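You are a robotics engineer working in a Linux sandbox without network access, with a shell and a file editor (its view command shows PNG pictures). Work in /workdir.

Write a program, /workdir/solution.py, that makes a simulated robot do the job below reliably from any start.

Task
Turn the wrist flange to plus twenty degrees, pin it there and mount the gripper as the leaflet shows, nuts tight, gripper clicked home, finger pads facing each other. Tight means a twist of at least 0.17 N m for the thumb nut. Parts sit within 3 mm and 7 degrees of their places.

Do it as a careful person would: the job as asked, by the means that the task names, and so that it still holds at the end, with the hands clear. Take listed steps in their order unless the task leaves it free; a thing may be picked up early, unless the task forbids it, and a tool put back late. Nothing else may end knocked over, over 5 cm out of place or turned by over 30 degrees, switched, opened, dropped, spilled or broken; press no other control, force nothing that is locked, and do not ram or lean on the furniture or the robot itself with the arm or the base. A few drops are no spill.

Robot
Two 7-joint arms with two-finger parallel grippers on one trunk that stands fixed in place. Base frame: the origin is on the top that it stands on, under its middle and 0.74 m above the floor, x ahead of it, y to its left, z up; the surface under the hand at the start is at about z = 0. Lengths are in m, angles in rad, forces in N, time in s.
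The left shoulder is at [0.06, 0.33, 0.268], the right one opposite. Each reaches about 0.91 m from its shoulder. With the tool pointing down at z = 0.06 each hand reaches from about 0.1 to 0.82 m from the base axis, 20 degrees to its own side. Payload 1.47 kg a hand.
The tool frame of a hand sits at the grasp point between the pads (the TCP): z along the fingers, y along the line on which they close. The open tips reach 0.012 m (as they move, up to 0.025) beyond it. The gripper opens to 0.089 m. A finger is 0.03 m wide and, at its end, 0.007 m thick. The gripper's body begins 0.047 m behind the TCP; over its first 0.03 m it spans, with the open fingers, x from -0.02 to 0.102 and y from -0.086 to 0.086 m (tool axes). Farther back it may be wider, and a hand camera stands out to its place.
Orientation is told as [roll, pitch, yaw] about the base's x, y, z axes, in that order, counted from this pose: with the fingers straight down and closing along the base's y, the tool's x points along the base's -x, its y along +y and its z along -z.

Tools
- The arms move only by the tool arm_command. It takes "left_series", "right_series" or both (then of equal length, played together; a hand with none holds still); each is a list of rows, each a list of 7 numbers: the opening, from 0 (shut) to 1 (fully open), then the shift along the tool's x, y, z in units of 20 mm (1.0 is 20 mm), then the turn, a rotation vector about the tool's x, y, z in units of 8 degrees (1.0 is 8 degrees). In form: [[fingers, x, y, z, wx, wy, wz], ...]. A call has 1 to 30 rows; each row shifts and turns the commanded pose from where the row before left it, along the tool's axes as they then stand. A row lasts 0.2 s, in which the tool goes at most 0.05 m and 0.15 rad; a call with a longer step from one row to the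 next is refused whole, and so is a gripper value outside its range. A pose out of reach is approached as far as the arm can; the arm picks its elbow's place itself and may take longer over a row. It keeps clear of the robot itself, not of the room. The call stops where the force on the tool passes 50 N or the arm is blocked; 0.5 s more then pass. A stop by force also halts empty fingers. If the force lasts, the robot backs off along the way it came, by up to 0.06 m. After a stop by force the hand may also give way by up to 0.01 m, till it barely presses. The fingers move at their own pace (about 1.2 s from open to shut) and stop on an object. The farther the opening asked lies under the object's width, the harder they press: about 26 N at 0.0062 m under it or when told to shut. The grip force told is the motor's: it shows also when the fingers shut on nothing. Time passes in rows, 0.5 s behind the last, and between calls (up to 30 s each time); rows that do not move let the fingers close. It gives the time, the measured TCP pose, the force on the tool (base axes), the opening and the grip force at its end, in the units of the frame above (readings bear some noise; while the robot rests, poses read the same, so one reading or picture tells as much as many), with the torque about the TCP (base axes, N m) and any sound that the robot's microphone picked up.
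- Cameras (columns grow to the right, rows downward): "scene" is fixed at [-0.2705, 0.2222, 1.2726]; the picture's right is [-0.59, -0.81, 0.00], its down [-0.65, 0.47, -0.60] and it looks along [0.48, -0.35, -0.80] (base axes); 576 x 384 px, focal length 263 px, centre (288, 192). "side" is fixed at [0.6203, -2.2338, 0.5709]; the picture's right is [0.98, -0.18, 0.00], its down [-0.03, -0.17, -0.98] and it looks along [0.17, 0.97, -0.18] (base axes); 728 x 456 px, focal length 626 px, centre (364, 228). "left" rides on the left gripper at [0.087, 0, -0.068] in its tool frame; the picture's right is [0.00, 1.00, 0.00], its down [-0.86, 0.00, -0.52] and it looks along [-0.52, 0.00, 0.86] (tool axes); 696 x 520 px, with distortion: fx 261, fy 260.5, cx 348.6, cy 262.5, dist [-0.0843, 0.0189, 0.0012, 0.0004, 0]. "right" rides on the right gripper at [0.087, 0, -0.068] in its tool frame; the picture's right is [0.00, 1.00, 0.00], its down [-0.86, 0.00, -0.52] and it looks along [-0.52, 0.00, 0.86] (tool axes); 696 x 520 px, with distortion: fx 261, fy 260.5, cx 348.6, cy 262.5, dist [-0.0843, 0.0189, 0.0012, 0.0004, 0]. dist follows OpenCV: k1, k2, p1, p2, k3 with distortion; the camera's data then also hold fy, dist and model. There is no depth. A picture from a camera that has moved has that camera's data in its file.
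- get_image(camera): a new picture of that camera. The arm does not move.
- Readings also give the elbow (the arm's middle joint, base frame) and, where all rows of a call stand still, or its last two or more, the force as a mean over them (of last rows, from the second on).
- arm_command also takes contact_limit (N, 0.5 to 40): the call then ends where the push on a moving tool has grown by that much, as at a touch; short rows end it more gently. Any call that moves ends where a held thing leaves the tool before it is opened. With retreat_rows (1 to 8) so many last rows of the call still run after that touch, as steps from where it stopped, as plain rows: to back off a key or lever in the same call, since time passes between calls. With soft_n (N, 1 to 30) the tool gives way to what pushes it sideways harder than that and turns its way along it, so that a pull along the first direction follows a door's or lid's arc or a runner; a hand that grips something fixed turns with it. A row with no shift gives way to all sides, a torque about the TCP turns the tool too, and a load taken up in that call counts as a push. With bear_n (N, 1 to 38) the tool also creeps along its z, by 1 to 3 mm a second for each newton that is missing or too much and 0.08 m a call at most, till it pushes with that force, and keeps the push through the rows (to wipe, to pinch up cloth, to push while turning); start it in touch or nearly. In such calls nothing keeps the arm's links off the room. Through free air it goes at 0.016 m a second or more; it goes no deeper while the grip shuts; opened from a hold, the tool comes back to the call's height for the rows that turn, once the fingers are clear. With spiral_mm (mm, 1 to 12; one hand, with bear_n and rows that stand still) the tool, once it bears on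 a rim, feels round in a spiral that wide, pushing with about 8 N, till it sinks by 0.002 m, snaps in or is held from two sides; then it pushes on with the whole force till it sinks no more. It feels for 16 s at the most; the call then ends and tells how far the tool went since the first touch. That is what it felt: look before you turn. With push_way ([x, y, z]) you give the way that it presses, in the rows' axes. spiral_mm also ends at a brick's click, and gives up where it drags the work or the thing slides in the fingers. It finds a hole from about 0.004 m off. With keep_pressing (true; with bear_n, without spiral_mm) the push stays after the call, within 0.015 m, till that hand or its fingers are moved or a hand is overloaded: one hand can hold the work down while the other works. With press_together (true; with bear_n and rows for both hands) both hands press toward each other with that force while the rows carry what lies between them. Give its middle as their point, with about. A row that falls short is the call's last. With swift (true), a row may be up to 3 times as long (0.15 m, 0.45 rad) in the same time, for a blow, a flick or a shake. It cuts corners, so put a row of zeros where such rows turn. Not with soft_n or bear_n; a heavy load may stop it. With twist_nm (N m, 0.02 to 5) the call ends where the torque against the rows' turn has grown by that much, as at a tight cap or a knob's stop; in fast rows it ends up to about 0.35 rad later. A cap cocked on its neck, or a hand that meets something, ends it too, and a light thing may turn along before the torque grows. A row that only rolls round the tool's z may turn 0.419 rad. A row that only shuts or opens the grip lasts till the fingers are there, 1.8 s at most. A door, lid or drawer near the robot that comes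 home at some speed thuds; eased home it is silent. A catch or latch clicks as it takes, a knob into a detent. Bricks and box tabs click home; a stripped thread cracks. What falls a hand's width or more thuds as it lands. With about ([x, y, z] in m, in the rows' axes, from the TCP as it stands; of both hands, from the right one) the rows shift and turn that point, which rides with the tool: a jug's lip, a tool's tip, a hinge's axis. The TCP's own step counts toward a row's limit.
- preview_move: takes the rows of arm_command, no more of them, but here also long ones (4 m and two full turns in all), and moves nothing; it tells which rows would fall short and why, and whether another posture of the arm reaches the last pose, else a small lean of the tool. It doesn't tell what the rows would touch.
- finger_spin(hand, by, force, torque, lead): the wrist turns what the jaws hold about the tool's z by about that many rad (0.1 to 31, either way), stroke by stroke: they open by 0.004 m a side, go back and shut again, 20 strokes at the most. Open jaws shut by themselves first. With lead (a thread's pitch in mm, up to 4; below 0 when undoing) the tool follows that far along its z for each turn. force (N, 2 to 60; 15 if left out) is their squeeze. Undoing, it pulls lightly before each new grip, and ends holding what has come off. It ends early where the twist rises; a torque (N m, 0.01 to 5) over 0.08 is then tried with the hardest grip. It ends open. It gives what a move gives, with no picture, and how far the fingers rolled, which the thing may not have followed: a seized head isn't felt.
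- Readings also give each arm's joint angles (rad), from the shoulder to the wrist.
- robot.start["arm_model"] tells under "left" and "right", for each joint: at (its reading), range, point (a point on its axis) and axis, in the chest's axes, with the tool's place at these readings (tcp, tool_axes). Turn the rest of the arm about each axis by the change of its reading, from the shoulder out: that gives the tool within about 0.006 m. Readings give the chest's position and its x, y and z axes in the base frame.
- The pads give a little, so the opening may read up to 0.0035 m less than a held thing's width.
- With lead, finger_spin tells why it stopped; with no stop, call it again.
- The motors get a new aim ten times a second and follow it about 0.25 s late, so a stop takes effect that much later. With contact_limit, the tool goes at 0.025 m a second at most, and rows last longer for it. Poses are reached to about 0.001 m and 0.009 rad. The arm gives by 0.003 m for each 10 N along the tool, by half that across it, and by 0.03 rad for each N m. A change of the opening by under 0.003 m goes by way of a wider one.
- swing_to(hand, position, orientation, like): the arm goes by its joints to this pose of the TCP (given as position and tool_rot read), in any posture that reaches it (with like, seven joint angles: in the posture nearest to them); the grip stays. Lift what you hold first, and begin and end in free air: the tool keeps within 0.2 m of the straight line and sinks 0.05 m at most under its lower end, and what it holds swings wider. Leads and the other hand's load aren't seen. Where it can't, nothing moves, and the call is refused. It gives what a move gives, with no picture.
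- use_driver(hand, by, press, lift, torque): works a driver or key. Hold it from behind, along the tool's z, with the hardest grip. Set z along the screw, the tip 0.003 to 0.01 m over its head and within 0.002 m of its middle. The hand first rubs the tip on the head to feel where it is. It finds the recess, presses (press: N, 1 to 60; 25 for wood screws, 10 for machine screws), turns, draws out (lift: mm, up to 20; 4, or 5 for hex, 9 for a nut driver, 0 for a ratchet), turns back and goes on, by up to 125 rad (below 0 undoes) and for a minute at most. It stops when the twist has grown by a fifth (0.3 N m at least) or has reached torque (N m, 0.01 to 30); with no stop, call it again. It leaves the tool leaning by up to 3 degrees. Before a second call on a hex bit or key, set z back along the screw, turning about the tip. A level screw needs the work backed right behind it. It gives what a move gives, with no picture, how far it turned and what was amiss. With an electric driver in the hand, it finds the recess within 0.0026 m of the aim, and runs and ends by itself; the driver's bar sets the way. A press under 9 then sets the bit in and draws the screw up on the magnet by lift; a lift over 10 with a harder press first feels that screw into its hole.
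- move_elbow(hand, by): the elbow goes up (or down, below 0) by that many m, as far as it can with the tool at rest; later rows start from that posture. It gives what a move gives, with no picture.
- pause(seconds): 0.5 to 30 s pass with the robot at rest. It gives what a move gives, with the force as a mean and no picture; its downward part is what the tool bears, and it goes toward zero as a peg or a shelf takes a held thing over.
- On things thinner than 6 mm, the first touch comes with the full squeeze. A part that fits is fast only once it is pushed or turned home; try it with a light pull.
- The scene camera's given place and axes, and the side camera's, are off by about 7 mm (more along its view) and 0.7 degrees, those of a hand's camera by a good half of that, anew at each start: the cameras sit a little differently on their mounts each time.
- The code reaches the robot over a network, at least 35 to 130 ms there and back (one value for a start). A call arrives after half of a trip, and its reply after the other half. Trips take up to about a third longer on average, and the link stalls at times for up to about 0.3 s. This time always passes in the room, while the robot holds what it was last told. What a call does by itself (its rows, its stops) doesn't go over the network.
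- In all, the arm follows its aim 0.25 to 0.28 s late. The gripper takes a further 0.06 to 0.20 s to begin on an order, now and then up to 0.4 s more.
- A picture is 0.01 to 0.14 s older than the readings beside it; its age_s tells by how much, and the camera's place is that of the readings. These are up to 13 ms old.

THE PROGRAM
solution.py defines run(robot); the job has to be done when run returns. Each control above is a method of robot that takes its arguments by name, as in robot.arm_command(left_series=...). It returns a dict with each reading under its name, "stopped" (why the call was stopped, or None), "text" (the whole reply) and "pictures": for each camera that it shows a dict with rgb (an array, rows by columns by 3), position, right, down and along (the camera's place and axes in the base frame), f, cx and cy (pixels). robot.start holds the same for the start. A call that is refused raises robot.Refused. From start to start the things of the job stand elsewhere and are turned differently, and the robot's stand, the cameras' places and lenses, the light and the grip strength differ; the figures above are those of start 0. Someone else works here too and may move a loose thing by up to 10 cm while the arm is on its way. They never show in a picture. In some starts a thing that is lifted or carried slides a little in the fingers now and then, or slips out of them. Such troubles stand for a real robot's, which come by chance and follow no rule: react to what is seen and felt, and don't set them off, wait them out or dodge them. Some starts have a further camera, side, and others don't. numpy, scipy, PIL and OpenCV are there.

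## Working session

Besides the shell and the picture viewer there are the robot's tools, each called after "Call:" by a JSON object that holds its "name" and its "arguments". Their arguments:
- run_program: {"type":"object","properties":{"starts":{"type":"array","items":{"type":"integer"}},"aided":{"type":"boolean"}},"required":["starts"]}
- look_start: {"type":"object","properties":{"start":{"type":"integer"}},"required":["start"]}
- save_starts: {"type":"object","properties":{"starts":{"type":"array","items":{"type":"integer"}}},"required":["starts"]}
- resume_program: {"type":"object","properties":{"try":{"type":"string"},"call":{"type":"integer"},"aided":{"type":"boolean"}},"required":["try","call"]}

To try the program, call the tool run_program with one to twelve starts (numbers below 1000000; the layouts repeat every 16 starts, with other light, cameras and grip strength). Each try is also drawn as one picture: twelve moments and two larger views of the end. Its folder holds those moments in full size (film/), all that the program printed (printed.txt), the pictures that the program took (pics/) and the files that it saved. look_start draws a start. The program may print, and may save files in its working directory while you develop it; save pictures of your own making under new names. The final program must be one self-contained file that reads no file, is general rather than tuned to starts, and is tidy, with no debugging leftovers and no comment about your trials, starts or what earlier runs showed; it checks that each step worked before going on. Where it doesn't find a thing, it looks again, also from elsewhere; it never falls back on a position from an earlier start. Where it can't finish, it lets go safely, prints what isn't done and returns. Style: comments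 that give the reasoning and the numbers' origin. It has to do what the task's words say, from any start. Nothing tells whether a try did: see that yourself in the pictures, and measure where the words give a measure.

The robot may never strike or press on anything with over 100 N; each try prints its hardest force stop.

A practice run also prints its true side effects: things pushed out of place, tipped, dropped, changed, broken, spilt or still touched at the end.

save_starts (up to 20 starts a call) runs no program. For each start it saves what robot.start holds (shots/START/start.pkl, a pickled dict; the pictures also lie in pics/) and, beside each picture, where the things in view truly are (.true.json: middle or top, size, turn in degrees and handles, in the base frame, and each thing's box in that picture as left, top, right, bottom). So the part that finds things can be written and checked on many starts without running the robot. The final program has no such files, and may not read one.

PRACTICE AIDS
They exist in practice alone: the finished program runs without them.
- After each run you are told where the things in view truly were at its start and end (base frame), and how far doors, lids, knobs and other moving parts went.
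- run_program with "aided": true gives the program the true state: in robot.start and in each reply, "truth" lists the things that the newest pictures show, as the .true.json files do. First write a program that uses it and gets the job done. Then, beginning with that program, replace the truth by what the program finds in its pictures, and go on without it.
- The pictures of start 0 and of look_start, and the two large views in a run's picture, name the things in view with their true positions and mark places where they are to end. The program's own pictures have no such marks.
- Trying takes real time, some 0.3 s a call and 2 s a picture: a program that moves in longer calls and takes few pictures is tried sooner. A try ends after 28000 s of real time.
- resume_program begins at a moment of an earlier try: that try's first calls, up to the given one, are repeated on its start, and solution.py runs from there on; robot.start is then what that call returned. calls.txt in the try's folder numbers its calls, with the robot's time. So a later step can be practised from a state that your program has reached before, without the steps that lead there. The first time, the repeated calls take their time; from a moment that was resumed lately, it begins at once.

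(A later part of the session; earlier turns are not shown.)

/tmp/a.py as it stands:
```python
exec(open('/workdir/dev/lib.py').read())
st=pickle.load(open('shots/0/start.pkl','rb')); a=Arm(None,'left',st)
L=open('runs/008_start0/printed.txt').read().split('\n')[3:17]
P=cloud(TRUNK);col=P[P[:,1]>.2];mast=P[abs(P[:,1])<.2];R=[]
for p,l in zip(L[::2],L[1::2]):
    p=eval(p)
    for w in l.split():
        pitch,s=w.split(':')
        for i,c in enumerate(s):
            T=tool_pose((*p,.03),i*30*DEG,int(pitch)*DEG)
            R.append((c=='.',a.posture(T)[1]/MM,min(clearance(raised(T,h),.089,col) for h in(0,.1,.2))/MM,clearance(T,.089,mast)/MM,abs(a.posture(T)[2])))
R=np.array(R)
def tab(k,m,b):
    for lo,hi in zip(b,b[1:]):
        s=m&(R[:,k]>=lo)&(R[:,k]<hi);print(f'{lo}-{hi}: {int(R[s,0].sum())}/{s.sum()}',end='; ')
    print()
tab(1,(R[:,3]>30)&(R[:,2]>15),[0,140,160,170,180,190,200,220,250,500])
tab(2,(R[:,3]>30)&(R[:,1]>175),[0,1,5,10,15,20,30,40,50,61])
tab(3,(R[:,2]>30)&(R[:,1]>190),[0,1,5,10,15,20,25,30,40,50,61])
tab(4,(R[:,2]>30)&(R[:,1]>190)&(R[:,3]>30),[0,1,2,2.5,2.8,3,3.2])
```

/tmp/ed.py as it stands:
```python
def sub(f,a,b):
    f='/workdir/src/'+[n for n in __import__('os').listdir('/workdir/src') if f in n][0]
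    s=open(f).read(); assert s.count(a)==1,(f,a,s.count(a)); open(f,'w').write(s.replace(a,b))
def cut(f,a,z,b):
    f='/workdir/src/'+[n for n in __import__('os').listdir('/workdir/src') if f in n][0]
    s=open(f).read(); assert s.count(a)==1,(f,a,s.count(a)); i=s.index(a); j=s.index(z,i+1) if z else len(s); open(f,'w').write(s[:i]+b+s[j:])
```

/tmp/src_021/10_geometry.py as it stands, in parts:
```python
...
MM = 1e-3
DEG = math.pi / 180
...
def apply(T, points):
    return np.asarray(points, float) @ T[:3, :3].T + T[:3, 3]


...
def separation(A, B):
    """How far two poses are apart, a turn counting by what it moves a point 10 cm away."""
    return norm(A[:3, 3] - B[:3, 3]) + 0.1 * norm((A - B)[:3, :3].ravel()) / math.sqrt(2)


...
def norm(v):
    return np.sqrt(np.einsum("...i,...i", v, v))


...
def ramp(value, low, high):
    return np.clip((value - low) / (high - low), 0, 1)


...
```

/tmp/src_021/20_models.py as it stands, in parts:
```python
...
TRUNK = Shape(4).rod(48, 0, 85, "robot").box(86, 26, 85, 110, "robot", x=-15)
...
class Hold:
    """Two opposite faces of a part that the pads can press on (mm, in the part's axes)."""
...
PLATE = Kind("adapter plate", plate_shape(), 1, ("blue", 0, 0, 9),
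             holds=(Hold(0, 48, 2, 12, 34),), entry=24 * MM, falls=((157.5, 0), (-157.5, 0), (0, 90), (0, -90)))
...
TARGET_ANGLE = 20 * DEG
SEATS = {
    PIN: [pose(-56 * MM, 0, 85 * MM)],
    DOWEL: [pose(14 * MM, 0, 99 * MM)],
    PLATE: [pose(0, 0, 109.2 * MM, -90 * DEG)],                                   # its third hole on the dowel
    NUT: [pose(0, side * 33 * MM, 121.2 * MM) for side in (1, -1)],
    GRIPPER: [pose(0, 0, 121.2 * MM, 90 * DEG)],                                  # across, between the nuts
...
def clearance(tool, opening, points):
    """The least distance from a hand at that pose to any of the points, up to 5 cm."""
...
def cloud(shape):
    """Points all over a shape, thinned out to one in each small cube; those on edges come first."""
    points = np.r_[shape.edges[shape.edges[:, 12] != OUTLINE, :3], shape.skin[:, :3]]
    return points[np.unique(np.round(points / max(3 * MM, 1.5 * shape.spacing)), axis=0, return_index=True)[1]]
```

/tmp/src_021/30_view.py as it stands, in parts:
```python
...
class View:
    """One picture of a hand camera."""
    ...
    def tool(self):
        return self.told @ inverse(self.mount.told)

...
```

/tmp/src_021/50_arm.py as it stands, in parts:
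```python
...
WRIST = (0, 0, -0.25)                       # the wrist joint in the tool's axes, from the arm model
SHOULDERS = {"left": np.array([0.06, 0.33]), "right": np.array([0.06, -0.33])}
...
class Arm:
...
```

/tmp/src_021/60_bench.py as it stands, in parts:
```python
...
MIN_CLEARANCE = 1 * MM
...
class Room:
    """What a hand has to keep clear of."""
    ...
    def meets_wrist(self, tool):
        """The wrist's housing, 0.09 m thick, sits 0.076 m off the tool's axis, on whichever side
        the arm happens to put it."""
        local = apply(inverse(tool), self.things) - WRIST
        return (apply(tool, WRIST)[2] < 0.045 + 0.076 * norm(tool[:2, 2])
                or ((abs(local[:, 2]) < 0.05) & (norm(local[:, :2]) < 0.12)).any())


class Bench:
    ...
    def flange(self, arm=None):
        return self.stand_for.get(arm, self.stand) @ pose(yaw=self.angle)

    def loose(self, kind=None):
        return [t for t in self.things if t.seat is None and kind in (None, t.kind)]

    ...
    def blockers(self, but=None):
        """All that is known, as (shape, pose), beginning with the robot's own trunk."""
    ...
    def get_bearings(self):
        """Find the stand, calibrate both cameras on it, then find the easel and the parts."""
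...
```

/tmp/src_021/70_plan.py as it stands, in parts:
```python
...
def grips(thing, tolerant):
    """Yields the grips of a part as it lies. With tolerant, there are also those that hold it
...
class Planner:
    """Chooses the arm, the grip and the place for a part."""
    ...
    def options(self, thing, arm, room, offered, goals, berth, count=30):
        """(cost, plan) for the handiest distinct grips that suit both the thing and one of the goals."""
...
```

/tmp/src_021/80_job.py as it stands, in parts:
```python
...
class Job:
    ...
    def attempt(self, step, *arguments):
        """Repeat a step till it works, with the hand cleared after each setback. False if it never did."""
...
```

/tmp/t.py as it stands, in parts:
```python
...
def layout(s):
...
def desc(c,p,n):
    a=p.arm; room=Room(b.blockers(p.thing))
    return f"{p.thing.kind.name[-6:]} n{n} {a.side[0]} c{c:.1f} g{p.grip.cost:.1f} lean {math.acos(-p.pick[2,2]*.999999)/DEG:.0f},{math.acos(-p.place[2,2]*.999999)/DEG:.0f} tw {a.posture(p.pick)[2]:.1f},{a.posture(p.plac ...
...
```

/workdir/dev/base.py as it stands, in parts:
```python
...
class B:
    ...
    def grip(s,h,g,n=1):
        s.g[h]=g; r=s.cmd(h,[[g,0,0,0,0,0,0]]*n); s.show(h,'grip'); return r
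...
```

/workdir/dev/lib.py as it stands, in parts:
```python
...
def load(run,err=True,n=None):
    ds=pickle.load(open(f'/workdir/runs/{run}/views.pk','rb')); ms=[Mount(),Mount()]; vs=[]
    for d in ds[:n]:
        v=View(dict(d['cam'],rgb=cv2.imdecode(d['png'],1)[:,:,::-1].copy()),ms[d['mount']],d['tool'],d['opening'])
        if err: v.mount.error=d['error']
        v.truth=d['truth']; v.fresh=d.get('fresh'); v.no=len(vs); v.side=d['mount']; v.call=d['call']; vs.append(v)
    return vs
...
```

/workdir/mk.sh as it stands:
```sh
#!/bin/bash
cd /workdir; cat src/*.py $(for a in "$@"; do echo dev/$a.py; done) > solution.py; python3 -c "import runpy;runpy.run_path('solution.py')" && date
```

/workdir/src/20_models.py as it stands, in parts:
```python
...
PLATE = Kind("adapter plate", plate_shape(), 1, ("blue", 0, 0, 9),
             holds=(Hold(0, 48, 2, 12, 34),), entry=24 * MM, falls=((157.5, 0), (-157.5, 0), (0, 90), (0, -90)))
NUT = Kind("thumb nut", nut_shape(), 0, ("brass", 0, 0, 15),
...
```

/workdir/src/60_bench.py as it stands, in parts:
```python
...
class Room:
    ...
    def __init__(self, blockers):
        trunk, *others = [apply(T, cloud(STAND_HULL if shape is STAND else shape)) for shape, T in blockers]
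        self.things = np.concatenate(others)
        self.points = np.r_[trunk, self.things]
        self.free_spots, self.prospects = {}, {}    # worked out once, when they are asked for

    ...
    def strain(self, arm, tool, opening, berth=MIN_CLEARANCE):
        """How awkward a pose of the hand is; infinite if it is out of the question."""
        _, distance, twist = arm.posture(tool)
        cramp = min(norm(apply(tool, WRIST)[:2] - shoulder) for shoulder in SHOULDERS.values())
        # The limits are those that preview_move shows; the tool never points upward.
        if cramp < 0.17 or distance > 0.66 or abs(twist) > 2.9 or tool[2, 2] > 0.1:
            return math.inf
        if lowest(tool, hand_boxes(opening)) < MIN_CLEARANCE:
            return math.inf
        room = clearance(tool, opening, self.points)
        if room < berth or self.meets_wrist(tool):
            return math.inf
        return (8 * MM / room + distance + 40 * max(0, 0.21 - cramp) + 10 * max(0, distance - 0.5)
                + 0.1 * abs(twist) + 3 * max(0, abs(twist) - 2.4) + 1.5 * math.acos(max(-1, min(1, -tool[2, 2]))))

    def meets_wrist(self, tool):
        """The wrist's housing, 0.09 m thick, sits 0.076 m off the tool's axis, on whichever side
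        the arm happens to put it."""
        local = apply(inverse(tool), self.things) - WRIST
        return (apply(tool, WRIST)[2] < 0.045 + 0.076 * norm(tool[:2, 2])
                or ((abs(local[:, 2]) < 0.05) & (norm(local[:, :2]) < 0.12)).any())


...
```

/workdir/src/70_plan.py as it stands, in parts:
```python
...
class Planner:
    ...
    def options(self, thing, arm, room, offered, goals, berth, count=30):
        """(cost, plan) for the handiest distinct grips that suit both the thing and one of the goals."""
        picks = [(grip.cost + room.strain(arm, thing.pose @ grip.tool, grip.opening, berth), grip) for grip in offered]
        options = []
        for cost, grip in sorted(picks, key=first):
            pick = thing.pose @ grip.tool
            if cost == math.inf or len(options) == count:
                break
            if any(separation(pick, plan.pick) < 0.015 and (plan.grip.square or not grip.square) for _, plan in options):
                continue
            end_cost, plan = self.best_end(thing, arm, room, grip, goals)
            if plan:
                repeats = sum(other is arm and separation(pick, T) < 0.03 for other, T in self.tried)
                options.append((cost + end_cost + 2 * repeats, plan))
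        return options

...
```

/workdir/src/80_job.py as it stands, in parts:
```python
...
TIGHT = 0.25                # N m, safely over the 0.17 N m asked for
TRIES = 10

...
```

View /workdir/v/a.png

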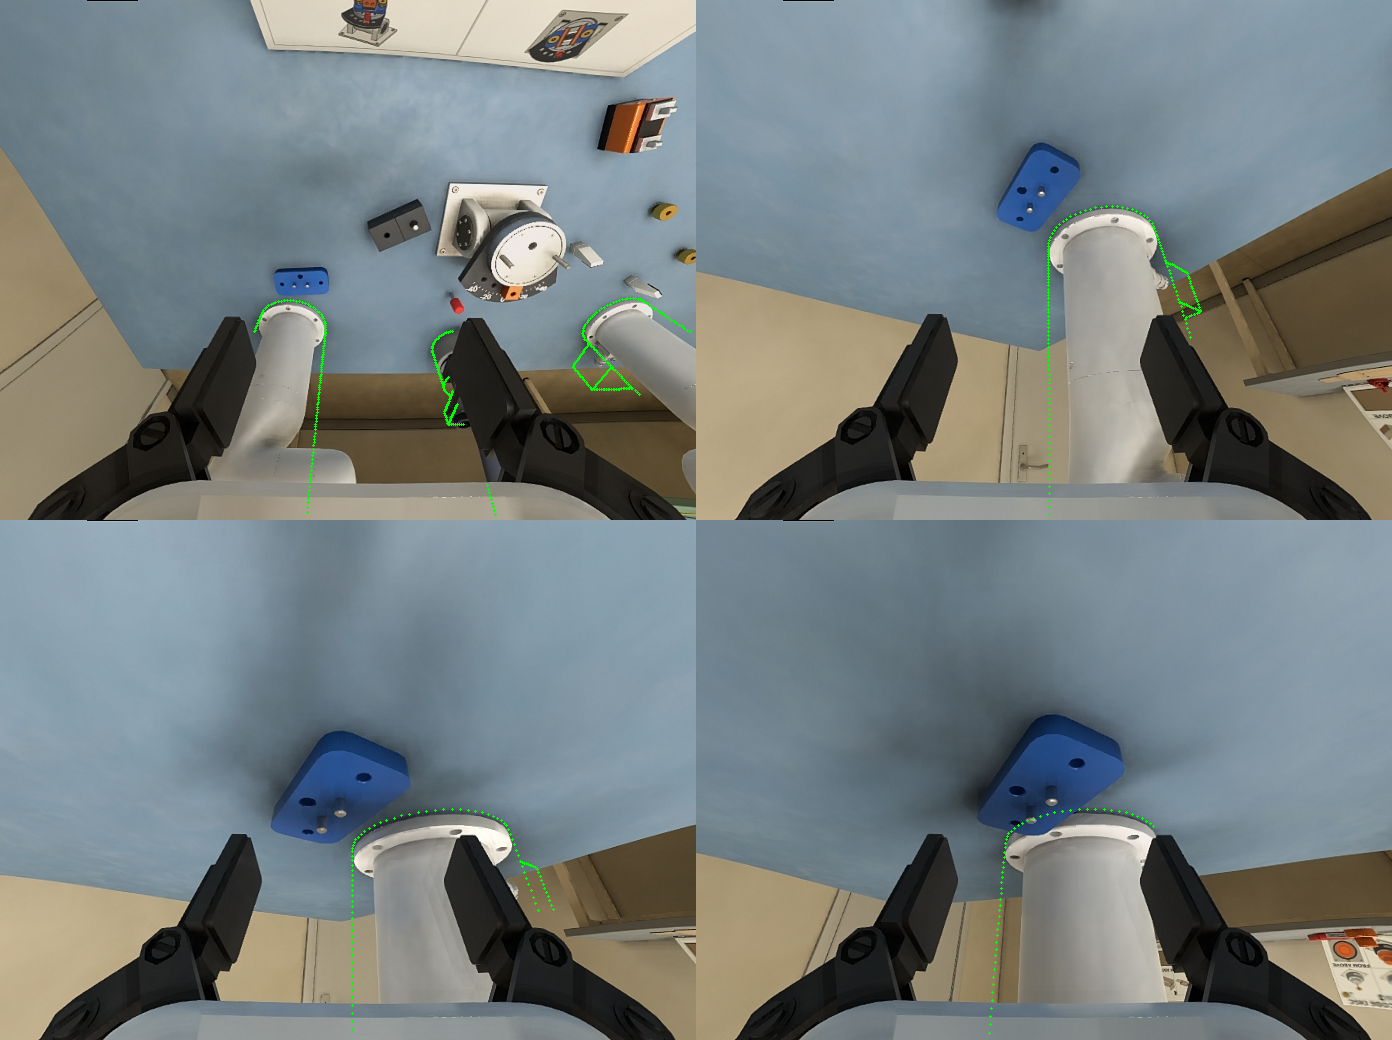

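```bash
cd /workdir && python3 - <<'E'
exec(open('/tmp/ed.py').read())
sub('models',"holds=(Hold(0, 48, 2, 12, 34),), entry=24 * MM, falls=((157.5, 0), (-157.5, 0), (0, 90), (0, -90)))",
"holds=(Hold(0, 48, 2, 12, 34), Hold(90 * DEG, 26.6, 13.5, 21, 1, true=False)),     # its sides, its pins\n             entry=24 * MM, falls=((157.5, 0), (-157.5, 0), (0, 90), (0, -90)))")
sub('plan','''            if any(separation(pick, plan.pick) < 0.015''','''            if clearance(grip.tool, grip.opening, cloud(thing.kind.shape)) < MIN_CLEARANCE:
                continue
            if any(separation(pick, plan.pick) < 0.015''')
sub('job','TRIES = 10','TRIES = 14')
E
cat > /tmp/n2.py <<'E'
import sys; sys.argv=['x','lib']
exec(open('/tmp/t.py').read())
b=layout(12); P=Planner(b); t=b.loose(PLATE)[0]
room=Room(b.blockers(t)); g=list(grips(t,True)); tr=cloud(TRUNK)
o=sorted([x for a in b.arms for x in P.options(t,a,room,g,[P.seats,P.stands,P.topples],MM)],key=first)
for c,p in o[:14]: print(desc(c,p,0),'trunk %.0f'%(clearance(p.pick,p.grip.opening,tr)/MM),'cramp %.2f'%norm(apply(p.pick,WRIST)[:2]-SHOULDERS['left']))
E
python3 /tmp/n2.py
```

```text
 plate n0 r c7.9 g1.3 lean 38,38 tw 0.3,1.3 room 9,3 op60 seat trunk 9 cramp 0.23
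 plate n0 r c8.0 g1.0 lean 45,45 tw 0.3,1.4 room 6,3 op60 seat trunk 6 cramp 0.24
 plate n0 l c8.1 g1.1 lean 30,30 tw -0.6,-0.2 room 6,3 op60 seat trunk 6 cramp 0.20
 plate n0 r c8.2 g1.1 lean 30,30 tw 0.3,1.2 room 6,3 op60 seat trunk 6 cramp 0.20
 plate n0 l c8.3 g1.3 lean 38,38 tw -0.5,-0.2 room 9,3 op60 seat trunk 9 cramp 0.23
 plate n0 l c8.8 g1.7 lean 30,30 tw -0.6,1.7 room 12,50 op60 TABLE1.0 h0.0 trunk 12 cramp 0.21
 plate n0 r c9.0 g1.7 lean 30,30 tw 0.3,-0.7 room 12,50 op60 TABLE1.0 h0.0 trunk 12 cramp 0.21
 plate n0 r c9.2 g1.5 lean 38,38 tw 0.3,1.0 room 11,50 op60 TABLE1.0 h0.0 trunk 11 cramp 0.23
 plate n0 l c9.2 g1.5 lean 30,30 tw -0.5,2.1 room 6,50 op70 TABLE1.0 h0.0 trunk 6 cramp 0.21
 plate n0 l c9.3 g2.7 lean 23,23 tw 0.2,0.5 room 21,50 op39 TABLE1.0 h0.0 trunk 21 cramp 0.21
 plate n0 l c9.3 g2.6 lean 23,23 tw -0.6,1.7 room 24,50 op60 TABLE1.0 h0.0 trunk 24 cramp 0.20
 plate n0 l c9.4 g2.4 lean 23,23 tw -0.4,0.5 room 12,50 op85 TABLE1.0 h0.0 trunk 12 cramp 0.20
 plate n0 l c9.4 g1.8 lean 23,23 tw -0.5,1.6 room 9,50 op70 TABLE1.0 h0.0 trunk 9 cramp 0.19
 plate n0 l c9.4 g2.2 lean 30,30 tw -0.3,1.8 room 10,50 op85 TABLE1.0 h0.0 trunk 10 cramp 0.23
```

```bash
cd /workdir && python3 - <<'E'
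exec(open('/tmp/ed.py').read())
sub('bench','''        trunk, *others = [apply''','''        self.trunk, *others = [apply''')
sub('bench','np.r_[trunk, self.things]','np.r_[self.trunk, self.things]')
cut('bench','        room = clearance(tool, opening, self.points)','    def meets_wrist','''        off_trunk = clearance(tool, opening, self.trunk)
        room = min(off_trunk, clearance(tool, opening, self.things))
        if room < berth or self.meets_wrist(tool):
            return math.inf
        # Within 2 cm of its own trunk the robot often declines to go on.
        return (8 * MM / room + 3 * ramp(off_trunk, 0.02, 0.01) + 40 * max(0, 0.21 - cramp)
                + distance + 10 * max(0, distance - 0.5) + 0.1 * abs(twist) + 3 * max(0, abs(twist) - 2.4)
                + 1.5 * math.acos(max(-1, min(1, -tool[2, 2]))))

''')
E
python3 /tmp/n2.py | head -8
cat > dev/resume.py <<'E'
def _rebuild(robot,run,mounted):
    j=Job(robot); b=j.bench
    ds=pickle.load(open(f'/workdir/runs/{run}/views.pk','rb'))[:18]
    keep=Arm.follow,Arm.straighten,Arm.look
    def fol(s,path,*a,**k): s.aim=path[-1]; return True
    def look(s):
        d=ds.pop(0); return View(dict(d['cam'],rgb=cv2.imdecode(d['png'],1)[:,:,::-1].copy()),s.mount,d['tool'],d['opening'])
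    Arm.follow,Arm.straighten,Arm.look=fol,lambda s:None,look
    b.get_bearings(); Arm.follow,Arm.straighten,Arm.look=keep
    for a in b.arms: a.aim=a.tool
    b.angle=TARGET_ANGLE
    for k in list(SEATS)[:mounted]:
        for t,seat in zip(b.loose(k),SEATS[k]): t.seat=seat; t.pose=b.flange()@seat
    return j
E
cat > dev/probe.py <<'E'
def _run(robot):
    j=_rebuild(robot,'021_start44',2)
    j.attempt(j.mount,PLATE)
E
./mk.sh debug resume probe
```

```text
 plate n0 l c9.3 g2.7 lean 23,23 tw 0.2,0.5 room 21,50 op39 TABLE1.0 h0.0 trunk 21 cramp 0.21
 plate n0 l c9.3 g2.6 lean 23,23 tw -0.6,1.7 room 24,50 op60 TABLE1.0 h0.0 trunk 24 cramp 0.20
 plate n0 l c9.4 g2.7 lean 30,30 tw -0.5,1.6 room 21,50 op60 TABLE1.0 h0.0 trunk 21 cramp 0.22
 plate n0 r c9.6 g2.6 lean 23,23 tw 0.3,0.1 room 24,50 op60 TABLE1.0 h0.0 trunk 24 cramp 0.20
 plate n0 l c9.6 g3.2 lean 23,23 tw -0.4,2.0 room 24,50 op70 TABLE1.0 h0.0 trunk 24 cramp 0.21
 plate n0 r c9.6 g2.7 lean 30,30 tw 0.3,1.0 room 21,50 op60 TABLE1.0 h0.0 trunk 21 cramp 0.22
 plate n0 l c9.6 g2.8 lean 30,30 tw 0.2,1.8 room 22,50 op39 TABLE1.0 h0.0 trunk 22 cramp 0.24
 plate n0 l c9.8 g3.2 lean 23,23 tw -0.3,-0.7 room 14,50 op85 TABLE1.0 h0.0 trunk 21 cramp 0.21
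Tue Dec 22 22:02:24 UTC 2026
```

```bash
cd /workdir; ls; cat mk.sh; wc -l src/*.py dev/*.py 2>/dev/null; ls runs 2>/dev/null | tail -30
```

```text
dev
mk.sh
pics
runs
shots
solution.py
src
src_v1
start0
v
#!/bin/bash
cd /workdir; cat src/*.py $(for a in "$@"; do echo dev/$a.py; done) > solution.py; python3 -c "import runpy;runpy.run_path('solution.py')" && date
   206 src/10_geometry.py
   239 src/20_models.py
   166 src/30_view.py
   227 src/40_find.py
   202 src/50_arm.py
   300 src/60_bench.py
   234 src/70_plan.py
   318 src/80_job.py
     5 src/90_run.py
     8 dev/aid.py
    57 dev/base.py
    52 dev/debug.py
    16 dev/drop1.py
    24 dev/dropset.py
    23 dev/geo.py
    51 dev/lib.py
    14 dev/mont.py
     7 dev/only_survey.py
     3 dev/probe.py
    18 dev/probe2.py
    14 dev/resume.py
    37 dev/sift.py
  2221 total
018_start4
018_start5
018_start6
018_start7
019_start0
019_start1
019_start11
019_start12
019_start2
019_start3
019_start5
019_start6
019_start8
019_start9
020_start0
020_start1
020_start2
020_start3
020_start5
020_start8
021_start32
021_start33
021_start40
021_start42
021_start44
021_start50
021_start51
021_start53
021_start54
021_start62
```

```bash
cd /workdir; cat src/10_geometry.py src/20_models.py
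```

```text
import functools
import itertools
import math
import operator
import re
from dataclasses import dataclass

import cv2
import numpy as np
from scipy import ndimage
from scipy.spatial.transform import Rotation

MM = 1e-3
DEG = math.pi / 180
first = operator.itemgetter(0)


# --------------------------------------------------------------------------------------------
# Poses (4 x 4 matrices) and shapes
# --------------------------------------------------------------------------------------------

def pose(x=0.0, y=0.0, z=0.0, yaw=0.0):
    c, s = math.cos(yaw), math.sin(yaw)
    return np.array([[c, -s, 0, x], [s, c, 0, y], [0, 0, 1, z], [0, 0, 0, 1.0]])


def motion(shift=(0, 0, 0), turn=(0, 0, 0)):
    """The pose made of a shift and a rotation vector."""
    T = np.eye(4)
    T[:3, :3] = cv2.Rodrigues(np.array(turn, float))[0]
    T[:3, 3] = shift
    return T


def inverse(T):
    out = np.eye(4)
    out[:3, :3] = T[:3, :3].T
    out[:3, 3] = -T[:3, :3].T @ T[:3, 3]
    return out


def apply(T, points):
    return np.asarray(points, float) @ T[:3, :3].T + T[:3, 3]


def raised(T, height):
    return pose(z=height) @ T


def about(point, T):
    """The motion T, made about that point instead of the origin."""
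    return pose(*point) @ T @ pose(*-point)


def yaw_of(T):
    return math.atan2(T[1, 0] - T[0, 1], T[0, 0] + T[1, 1])


def turn_between(A, B):
    """The rotation vector, in A's axes, that turns A into B."""
    return Rotation.from_matrix(A[:3, :3].T @ B[:3, :3]).as_rotvec()


def separation(A, B):
    """How far two poses are apart, a turn counting by what it moves a point 10 cm away."""
    return norm(A[:3, 3] - B[:3, 3]) + 0.1 * norm((A - B)[:3, :3].ravel()) / math.sqrt(2)


def wrap(angle, period=2 * math.pi):
    return (angle + period / 2) % period - period / 2


def norm(v):
    return np.sqrt(np.einsum("...i,...i", v, v))


def unit(v):
    return v / np.maximum(norm(v), 1e-12)[..., None]


def ramp(value, low, high):
    return np.clip((value - low) / (high - low), 0, 1)


def circle(radius, z, x=0.0, y=0.0):
    """A level ring of corners, anticlockwise; given in mm, returned in m."""
    a = np.linspace(0, 2 * math.pi, int(np.clip(radius * 3, 16, 72)), endpoint=False)
    return np.c_[x + radius * np.cos(a), y + radius * np.sin(a), np.full(len(a), z)] * MM


def oblong(half_x, half_y, z, x=0.0, y=0.0, corner=0.0):
    """A level rectangle, anticlockwise, its corners rounded on request; mm in, m out."""
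    ring = []
    for quarter, (sx, sy) in enumerate([(1, 1), (-1, 1), (-1, -1), (1, -1)]):
        for a in (quarter + np.linspace(0, 1, 6 if corner else 1)) * math.pi / 2:
            ring.append([x + sx * (half_x - corner) + corner * math.cos(a),
                         y + sy * (half_y - corner) + corner * math.sin(a), z])
    return np.array(ring) * MM


OUTLINE, STEP, DARK_LINE, BRIGHT_LINE = range(4)    # what an edge of a shape looks like


class Shape:
    """Convex solids with lines drawn on them, kept as sample points on edges and faces."""

    def __init__(self, spacing=1.5):
        self.spacing = spacing * MM
        self.solids = []                    # face normals, face offsets, middle and radius of each
        self.corners = np.zeros((0, 3))
        self.edges = np.zeros((0, 13))      # point, direction, both faces' normals, look
        self.skin = np.zeros((0, 6))        # point, normal
        self.paint = np.zeros(0, str)       # the colour at each point of the skin

    def line(self, a, b, left=(0, 0, 1), right=(0, 0, 1), look=STEP):
        count = max(1, round(norm(b - a) / self.spacing))
        points = a + np.outer((np.arange(count) + 0.5) / count, b - a)
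        rest = np.tile(np.r_[unit(b - a), left, right, look], (count, 1))
        self.edges = np.r_[self.edges, np.c_[points, rest]]
        return self

    def mark(self, ring, look=STEP):
        """A closed line on a level face: the rim of a hole, or a print."""
        for a, b in zip(ring, np.roll(ring, -1, 0)):
            self.line(a, b, look=look)
        return self

    def bore(self, radius, z0, z1, x=0.0, y=0.0):
        """The two rims of a hole that goes right through."""
        ring = circle(radius, z0, x, y)
        for a, b in zip(ring, np.roll(ring, -1, 0)):
            self.line(a, b, (0, 0, -1), (0, 0, -1))
        return self.mark(circle(radius, z1, x, y))

    def solid(self, lower, upper, colour, lines=True):
        """The solid between two rings. Of a round one's upright edges only the outline shows."""
        next_lower, next_upper = np.roll(lower, -1, 0), np.roll(upper, -1, 0)
        sides = unit(np.cross(next_lower - lower, upper - lower))
        up = np.array([0, 0, 1.0])
        corners = np.r_[lower, upper]
        self.solids.append((np.r_[sides, [up, -up]], np.r_[(sides * lower).sum(1), upper[0, 2], -lower[0, 2]],
                            corners.mean(0), norm(corners - corners.mean(0)).max()))
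        self.corners = np.r_[self.corners, corners]
        skin = []
        for i, side in enumerate(sides):
            if lines:
                self.line(lower[i], next_lower[i], side, -up)
                self.line(upper[i], next_upper[i], side, up)
                self.line(lower[i], upper[i], side, sides[i - 1],
                          STEP if side @ sides[i - 1] < 0.85 else OUTLINE)
            for u in self._fractions(next_lower[i] - lower[i]):
                a, b = lower[i] + u * (next_lower[i] - lower[i]), upper[i] + u * (next_upper[i] - upper[i])
                skin += [np.r_[a + v * (b - a), side] for v in self._fractions(b - a)]
        for ring, normal in ((upper, up), (lower, -up)):
            low, size = ring.min(0), np.ptp(ring, axis=0)
            grid = [low + size * (u, v, 0) for u in self._fractions(size[:1]) for v in self._fractions(size[1:2])]
            skin += [np.r_[p, normal] for p in grid if (sides @ p < (sides * lower).sum(1)).all()]
        self.skin = np.r_[self.skin, skin]
        self.paint = np.r_[self.paint, [colour] * len(skin)]
        return self

    def box(self, half_x, half_y, z0, z1, colour, x=0.0, y=0.0, corner=0.0, lines=True):
        return self.solid(oblong(half_x, half_y, z0, x, y, corner),
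                          oblong(half_x, half_y, z1, x, y, corner), colour, lines)

    def rod(self, radius, z0, z1, colour, x=0.0, y=0.0, lines=True):
        return self.solid(circle(radius, z0, x, y), circle(radius, z1, x, y), colour, lines)

    def _fractions(self, span):
        count = max(1, round(norm(span) / (2 * self.spacing)))
        return (np.arange(count) + 0.5) / count

    def contains(self, points, margin=0.0):
        return np.any([(points @ normals.T < offsets + margin).all(-1) for normals, offsets, *_ in self.solids], 0)

    def hides(self, points, eye, margin=0.0):
        """Which points the solids, grown by the margin, hide from the eye (shape's own axes)."""
        hidden = np.zeros(len(points), bool)
        rays = unit(points - eye)
        start = points - 0.3 * MM * rays                    # off the face that a point lies on
        for normals, offsets, middle, radius in self.solids:
            close = norm(middle - eye) ** 2 - (rays @ (middle - eye)) ** 2 < (radius + 2 * margin) ** 2
            if close.any():
                near = start[close] @ normals.T - (offsets + margin - 0.02 * MM)
                far = normals @ eye - (offsets + margin - 0.02 * MM)
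                with np.errstate(divide="ignore", invalid="ignore"):
                    crossing = near / (near - far)
                enter = np.where(near > 0, np.where(far > 0, 2, crossing), 0).max(1)
                leave = np.where((near <= 0) & (far > 0), crossing, 1).min(1)
                hidden[close] |= enter < leave
        return hidden

    def edges_seen_from(self, eye):
        e = self.edges
        left = ((eye - e[:, :3]) * e[:, 6:9]).sum(1) > 0
        right = ((eye - e[:, :3]) * e[:, 9:12]).sum(1) > 0
        e = e[np.where(e[:, 12] == OUTLINE, left != right, left | right)]
        e = e[~self.hides(e[:, :3], eye)]
        return e[:, :3], e[:, 3:6], e[:, 12]

    def skin_seen_from(self, eye):
        facing = (unit(eye - self.skin[:, :3]) * self.skin[:, 3:]).sum(1)
        keep = facing > 0.15
        keep[keep] = ~self.hides(self.skin[keep, :3], eye)
        return self.skin[keep, :3], self.paint[keep], facing[keep]


# --------------------------------------------------------------------------------------------
# The things of the job. All measures are in mm, taken from close pictures of the things; each
# shape stands on z = 0.
# --------------------------------------------------------------------------------------------

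def dial_ring(z):
    """The dial's outline: a sector of radius 82 over +-54 degrees, closed round the hub."""
    outer, inner = np.linspace(126, 234, 13) * DEG, np.linspace(-76, 76, 13) * DEG
    x = np.r_[82 * np.cos(outer), 44 * np.cos(inner)]
    y = np.r_[82 * np.sin(outer), 44 * np.sin(inner)]
    return np.c_[x, y, np.full(len(x), z)] * MM


def stand_shape():
    """What stays put of the flange's stand. The dial's zero lies toward -x."""
    shape = Shape(2.5).box(58, 72, 0, 8, "steel").box(38, 52, 8, 85, "steel", lines=False)
    shape.solid(dial_ring(85), dial_ring(95), "black", lines=False)
    for a, b in zip(dial_ring(95)[:12], dial_ring(95)[1:13]):
        shape.line(a, b)
    for angle in range(-45, 50, 5):
        x, y = -math.cos(angle * DEG), -math.sin(angle * DEG)
        for radius in (66.5, 67.5):
            ends = np.array([[r * x, r * y, 95] for r in (radius, radius + 1)]) * MM
            shape.line(*ends, look=BRIGHT_LINE)
        if angle % 20 == 0:
            shape.mark(circle(3.8, 95, 56 * x, 56 * y))
    return shape


def flange_shape():
    """The disc that turns, with its studs, the dowel's hole and the orange tab toward -x."""
    shape = Shape(2).rod(44, 95, 110, "steel", lines=False).mark(circle(44, 110))
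    shape.mark(circle(39, 110), DARK_LINE).mark(circle(5, 110, 14))
    shape.box(11.25, 9, 96, 109.5, "orange", x=-53.25).mark(circle(3.4, 109.5, -56))
    return shape.rod(2.5, 110, 134, "steel", y=33).rod(2.5, 110, 134, "steel", y=-33)


def plate_shape():
    shape = Shape().box(45, 24, 0, 12, "blue", corner=11).bore(4.35, 0, 12, y=14)
    for side in (1, -1):
        shape.bore(3.45, 0, 12, x=side * 33).rod(2.3, 12, 21, "shiny", x=side * 11)
    return shape


def nut_shape():
    return Shape(1).rod(8, 0, 7, "brass").rod(12.1, 7, 19, "brass").bore(2.8, 0, 19)


def block_shape():
    return Shape(2).box(40, 20, 0, 30, "black").mark(circle(4, 30, 20)).mark(circle(4, 30, -20))


def gripper_shape():
    shape = Shape(2).box(19, 27, 0, 12, "black").box(19, 27, 12, 40, "orange").box(12, 27, 40, 43.5, "black")
    for side in (1, -1):
        shape.box(10, 8, 43.5, 50, "shiny", y=side * 17).box(4, 3, 50, 59.5, "shiny", y=side * 17)
    return shape


def finger_shape():
    """A wedge with its black pad toward +y."""
    shape = Shape(1.2).box(9, 8, 0, 14, "steel").solid(oblong(9, 8, 14), oblong(9, 3, 48, y=5), "steel")
    return shape.box(8, 1.25, 26, 46, "black", y=9.25)


STAND, FLANGE = stand_shape(), flange_shape()
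# The stand with the space under the dial filled in: a hand clear of this can also leave upward.
STAND_HULL = Shape(2.5).box(58, 72, 0, 8, "steel").box(38, 52, 8, 85, "steel")
STAND_HULL.solid(dial_ring(0), dial_ring(95), "black")
# The leaflet's easel; the middle of its lower front edge is the origin, its face leans toward +x.
EASEL = Shape(6).solid(oblong(97, 210, 0, x=97), oblong(2, 210, 265, x=151), "paper")
# The robot's camera mast (foot, overhanging plate, pole) and its two columns, in the base frame.
TRUNK = Shape(4).rod(48, 0, 85, "robot").box(86, 26, 85, 110, "robot", x=-15)
TRUNK.solid(circle(18, 110, -8), circle(18, 600, -115), "robot")
for _y in (330, -330):
    TRUNK.rod(64, 0, 330, "robot", 60, _y).box(50, 45, 0, 60, "robot", -30, _y * 1.06)     # and its cable


@dataclass(frozen=True)
class Hold:
    """Two opposite faces of a part that the pads can press on (mm, in the part's axes)."""
    yaw: float          # at zero the fingers close along y
    width: float
    floor: float        # the tips stay above this height, clear of what the part sits in
    top: float
    reach: float = 0    # of the faces, to either side of the middle; zero if they are round
    true: bool = True   # whether the part sits square enough between them to be mounted
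    ends: bool = False  # the two end faces of a round part; floor and top then count from its axis

    @property
    def face(self):
        """Points midway between the two faces, about 1 mm apart, in the axes of the frames below."""
        x, z = np.meshgrid(np.arange(-self.reach, self.reach + 1), np.arange(self.floor, self.top + 0.1))
        return np.c_[x.ravel(), 0 * x.ravel(), z.ravel()] * MM

    def frames(self, round_steps):
        """The frames, in the part's axes, along whose y the fingers may close."""
        if self.ends:
            return [motion((0, 0, self.width / 2 * MM), (side * 90 * DEG, 0, 0)) for side in (1, -1)]
        count = 2 if self.reach else round_steps
        return [pose(yaw=self.yaw + 2 * math.pi * i / count) for i in range(count)]


def end_hold(length, radius):
    return Hold(0, length, -radius, radius, radius, true=False, ends=True)


@dataclass(frozen=True, eq=False)
class Kind:
    name: str
    shape: Shape
    symmetry: int           # in how many turns about z it looks the same; 0 if it is round
    key: tuple              # the colour that gives it away, and a point (mm) within that colour
    holds: tuple = ()
    entry: float = 0.0      # how far above its seat it first meets its mate
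    thread: float = 0.0     # how far above its seat it rests before it is screwed down
    falls: tuple = ()       # the other ways in which it can lie, as turns about x and y in degrees
    reversible: bool = False
    topple: float = 105 * DEG   # tipped by this much from upside down, it does not fall back

    @property
    def key_point(self):
        return np.array(self.key[1:]) * MM

    @property
    def middle(self):
        return (self.shape.corners.min(0) + self.shape.corners.max(0)) / 2

    @property
    def rests(self):
        """Its poses at rest on z = 0, the upright one first."""
        turned = [motion(turn=np.array([x, y, 0]) * DEG) for x, y in self.falls]
        return [np.eye(4)] + [raised(T, -apply(T, self.shape.corners)[:, 2].min()) for T in turned]

    def yaw_spread(self, T):
        """How far a fit may turn it about the vertical; a round thing on its end shows no turn."""
        return 10 * DEG if self.symmetry or abs(T[2, 2]) < 0.999 else 1e-5

    @property
    def turns(self):
        """The turns about z after which it looks the same; of a round one, every 15 degrees."""
        count = self.symmetry or 24
        return [pose(yaw=2 * math.pi * i / count) for i in range(count)]

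    @property
    def flips(self):
        return [about(self.middle, motion(turn=(0, math.pi * i, 0))) for i in range(1 + self.reversible)]


PIN = Kind("index pin", Shape(1).rod(2.8, 0, 24, "shiny").rod(8, 24, 46.7, "red"), 0, ("red", 0, 0, 35),
           holds=(Hold(0, 16.4, 30, 46), end_hold(46.7, 2)), entry=24.5 * MM, falls=((0, 90),))
DOWEL = Kind("dowel", Shape(0.8).rod(4, 0, 21.7, "shiny"), 0, ("shiny", 0, 0, 11),
             holds=(Hold(0, 8, 13, 21), end_hold(21.7, 3)), entry=11 * MM, falls=((0, 90),), reversible=True)
PLATE = Kind("adapter plate", plate_shape(), 1, ("blue", 0, 0, 9),
             holds=(Hold(0, 48, 2, 12, 34), Hold(90 * DEG, 26.6, 13.5, 21, 1, true=False)),     # its sides, its pins
             entry=24 * MM, falls=((157.5, 0), (-157.5, 0), (0, 90), (0, -90)))
NUT = Kind("thumb nut", nut_shape(), 0, ("brass", 0, 0, 15),
           holds=(Hold(0, 24.5, 9, 19), end_hold(19, 6)), entry=12 * MM, thread=6 * MM,
           falls=((0, 180), (0, 90), (0, 60)), topple=75 * DEG)
GRIPPER = Kind("air gripper", gripper_shape(), 2, ("orange", 0, 0, 28),
               holds=(Hold(0, 54, 17, 40, 19), Hold(90 * DEG, 38, 23, 40, 27)), entry=19 * MM,
               falls=((0, 90), (90, 0)))
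FINGER = Kind("gripper finger", finger_shape(), 1, ("steel", 0, 0, 13),
              holds=(Hold(90 * DEG, 18, 12, 44, 6), Hold(0, 17, 2, 26, 9, true=False)), entry=10 * MM,
              falls=((0, 90), (0, -90), (-84.5, 0), (107.5, 0)))
BLOCK = Kind("pin block", block_shape(), 2, ("black", 0, 0, 20))
DISC = Kind("wrist flange", FLANGE, 1, ("orange", -53, 0, 105))

# Where each part ends, in the turned flange's axes, as the leaflet draws it.
TARGET_ANGLE = 20 * DEG
SEATS = {
    PIN: [pose(-56 * MM, 0, 85 * MM)],
    DOWEL: [pose(14 * MM, 0, 99 * MM)],
    PLATE: [pose(0, 0, 109.2 * MM, -90 * DEG)],                                   # its third hole on the dowel
    NUT: [pose(0, side * 33 * MM, 121.2 * MM) for side in (1, -1)],
    GRIPPER: [pose(0, 0, 121.2 * MM, 90 * DEG)],                                  # across, between the nuts
    FINGER: [pose(side * 17 * MM, 0, 171.2 * MM, side * 90 * DEG) for side in (1, -1)],   # pads inward
}


def finger_tip(opening):
    """How far the tips reach beyond the TCP. Each finger swings on a 55 mm link, which gives
    the stated 12 mm when open and 25 mm when nearly shut."""
    return math.sqrt(0.055 ** 2 - (opening / 2 - 0.009) ** 2) - 0.030


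def hand_outline(opening):
    """What a hand hides from its own camera (tool axes): body, pads, their ribs, knuckles."""
    tip, half = finger_tip(opening) / MM, opening / 2 / MM
    shape = Shape(20).box(37, 60, -140, -78, "robot", lines=False)
    for side in (1, -1):
        shape.box(15, 3.5, tip - 42, tip - 1.5, "robot", y=side * (half + 3.5), lines=False)
        shape.box(7.5, 4, tip - 60, tip - 12, "robot", y=side * (half + 10), lines=False)
        shape.box(16, 22, -90, tip - 40, "robot", y=side * (half + 23), lines=False)
    return shape


@functools.cache
def hand_boxes(opening):
    """Boxes round the hand (tool axes), as rows of low and high x, |y| and z. They were measured
    in pictures that one hand took of the other."""
    tip, half = finger_tip(opening) / MM, opening / 2 / MM
    swing = 31 * DEG + math.asin((half - 9) / 55)
    knuckle_y, knuckle_z = 35 + 55 * math.sin(swing), -91 + 55 * math.cos(swing)
    return MM * np.array([
        [-15, 15, half, half + 7, tip - 42, tip],                       # pads
        [-8, 8, half + 7, half + 14, tip - 45, tip - 8],                # their ribs
        [-14, 14, half, half + 19, -76, tip - 39],                      # inner links
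        [-7, 7, half + 4, (half + 18 + knuckle_y) / 2, -76, tip - 46],  # outer links
        [-7, 7, 25, knuckle_y, -90, knuckle_z + 12],                    # knuckles
        [-21, 28, 0, 40, -80, -47], [-16, 22, 0, 52, -80, -47],         # palm
        [-38, 38, 0, 30, -200, -80], [-28, 28, 0, 53, -200, -80],       # body
        [-56, -33, 0, 18, -120, -77],                                   # its plug
        [30, 90, 0, 7, -130, -85], [71, 109, 0, 15, -98, -61],          # the camera and its boom
        [-50, 50, 0, 50, -300, -200]])                                  # wrist


def clearance(tool, opening, points):
    """The least distance from a hand at that pose to any of the points, up to 5 cm."""
    x, y, z = apply(inverse(tool), points).T
    near = (abs(x - 0.025) < 0.135) & (abs(y) < 0.14) & (z < 0.075)
    boxes, squares = hand_boxes(opening).astype(np.float32), 0
    for axis, at in enumerate(np.float32([x[near], abs(y[near]), z[near]])):
        squares += (at - np.clip(at, boxes[:, 2 * axis, None], boxes[:, 2 * axis + 1, None])) ** 2
    return math.sqrt(squares.min(initial=0.05 ** 2))


def lowest(tool, boxes):
    """The height of the lowest corner of those boxes of the hand."""
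    x, y, z, height = tool[2]
    return height + ((x * boxes[:, :2]).min(1) - abs(y) * boxes[:, 3] + (z * boxes[:, 4:]).min(1)).min()


@functools.cache
def cloud(shape):
    """Points all over a shape, thinned out to one in each small cube; those on edges come first."""
    points = np.r_[shape.edges[shape.edges[:, 12] != OUTLINE, :3], shape.skin[:, :3]]
    return points[np.unique(np.round(points / max(3 * MM, 1.5 * shape.spacing)), axis=0, return_index=True)[1]]
```

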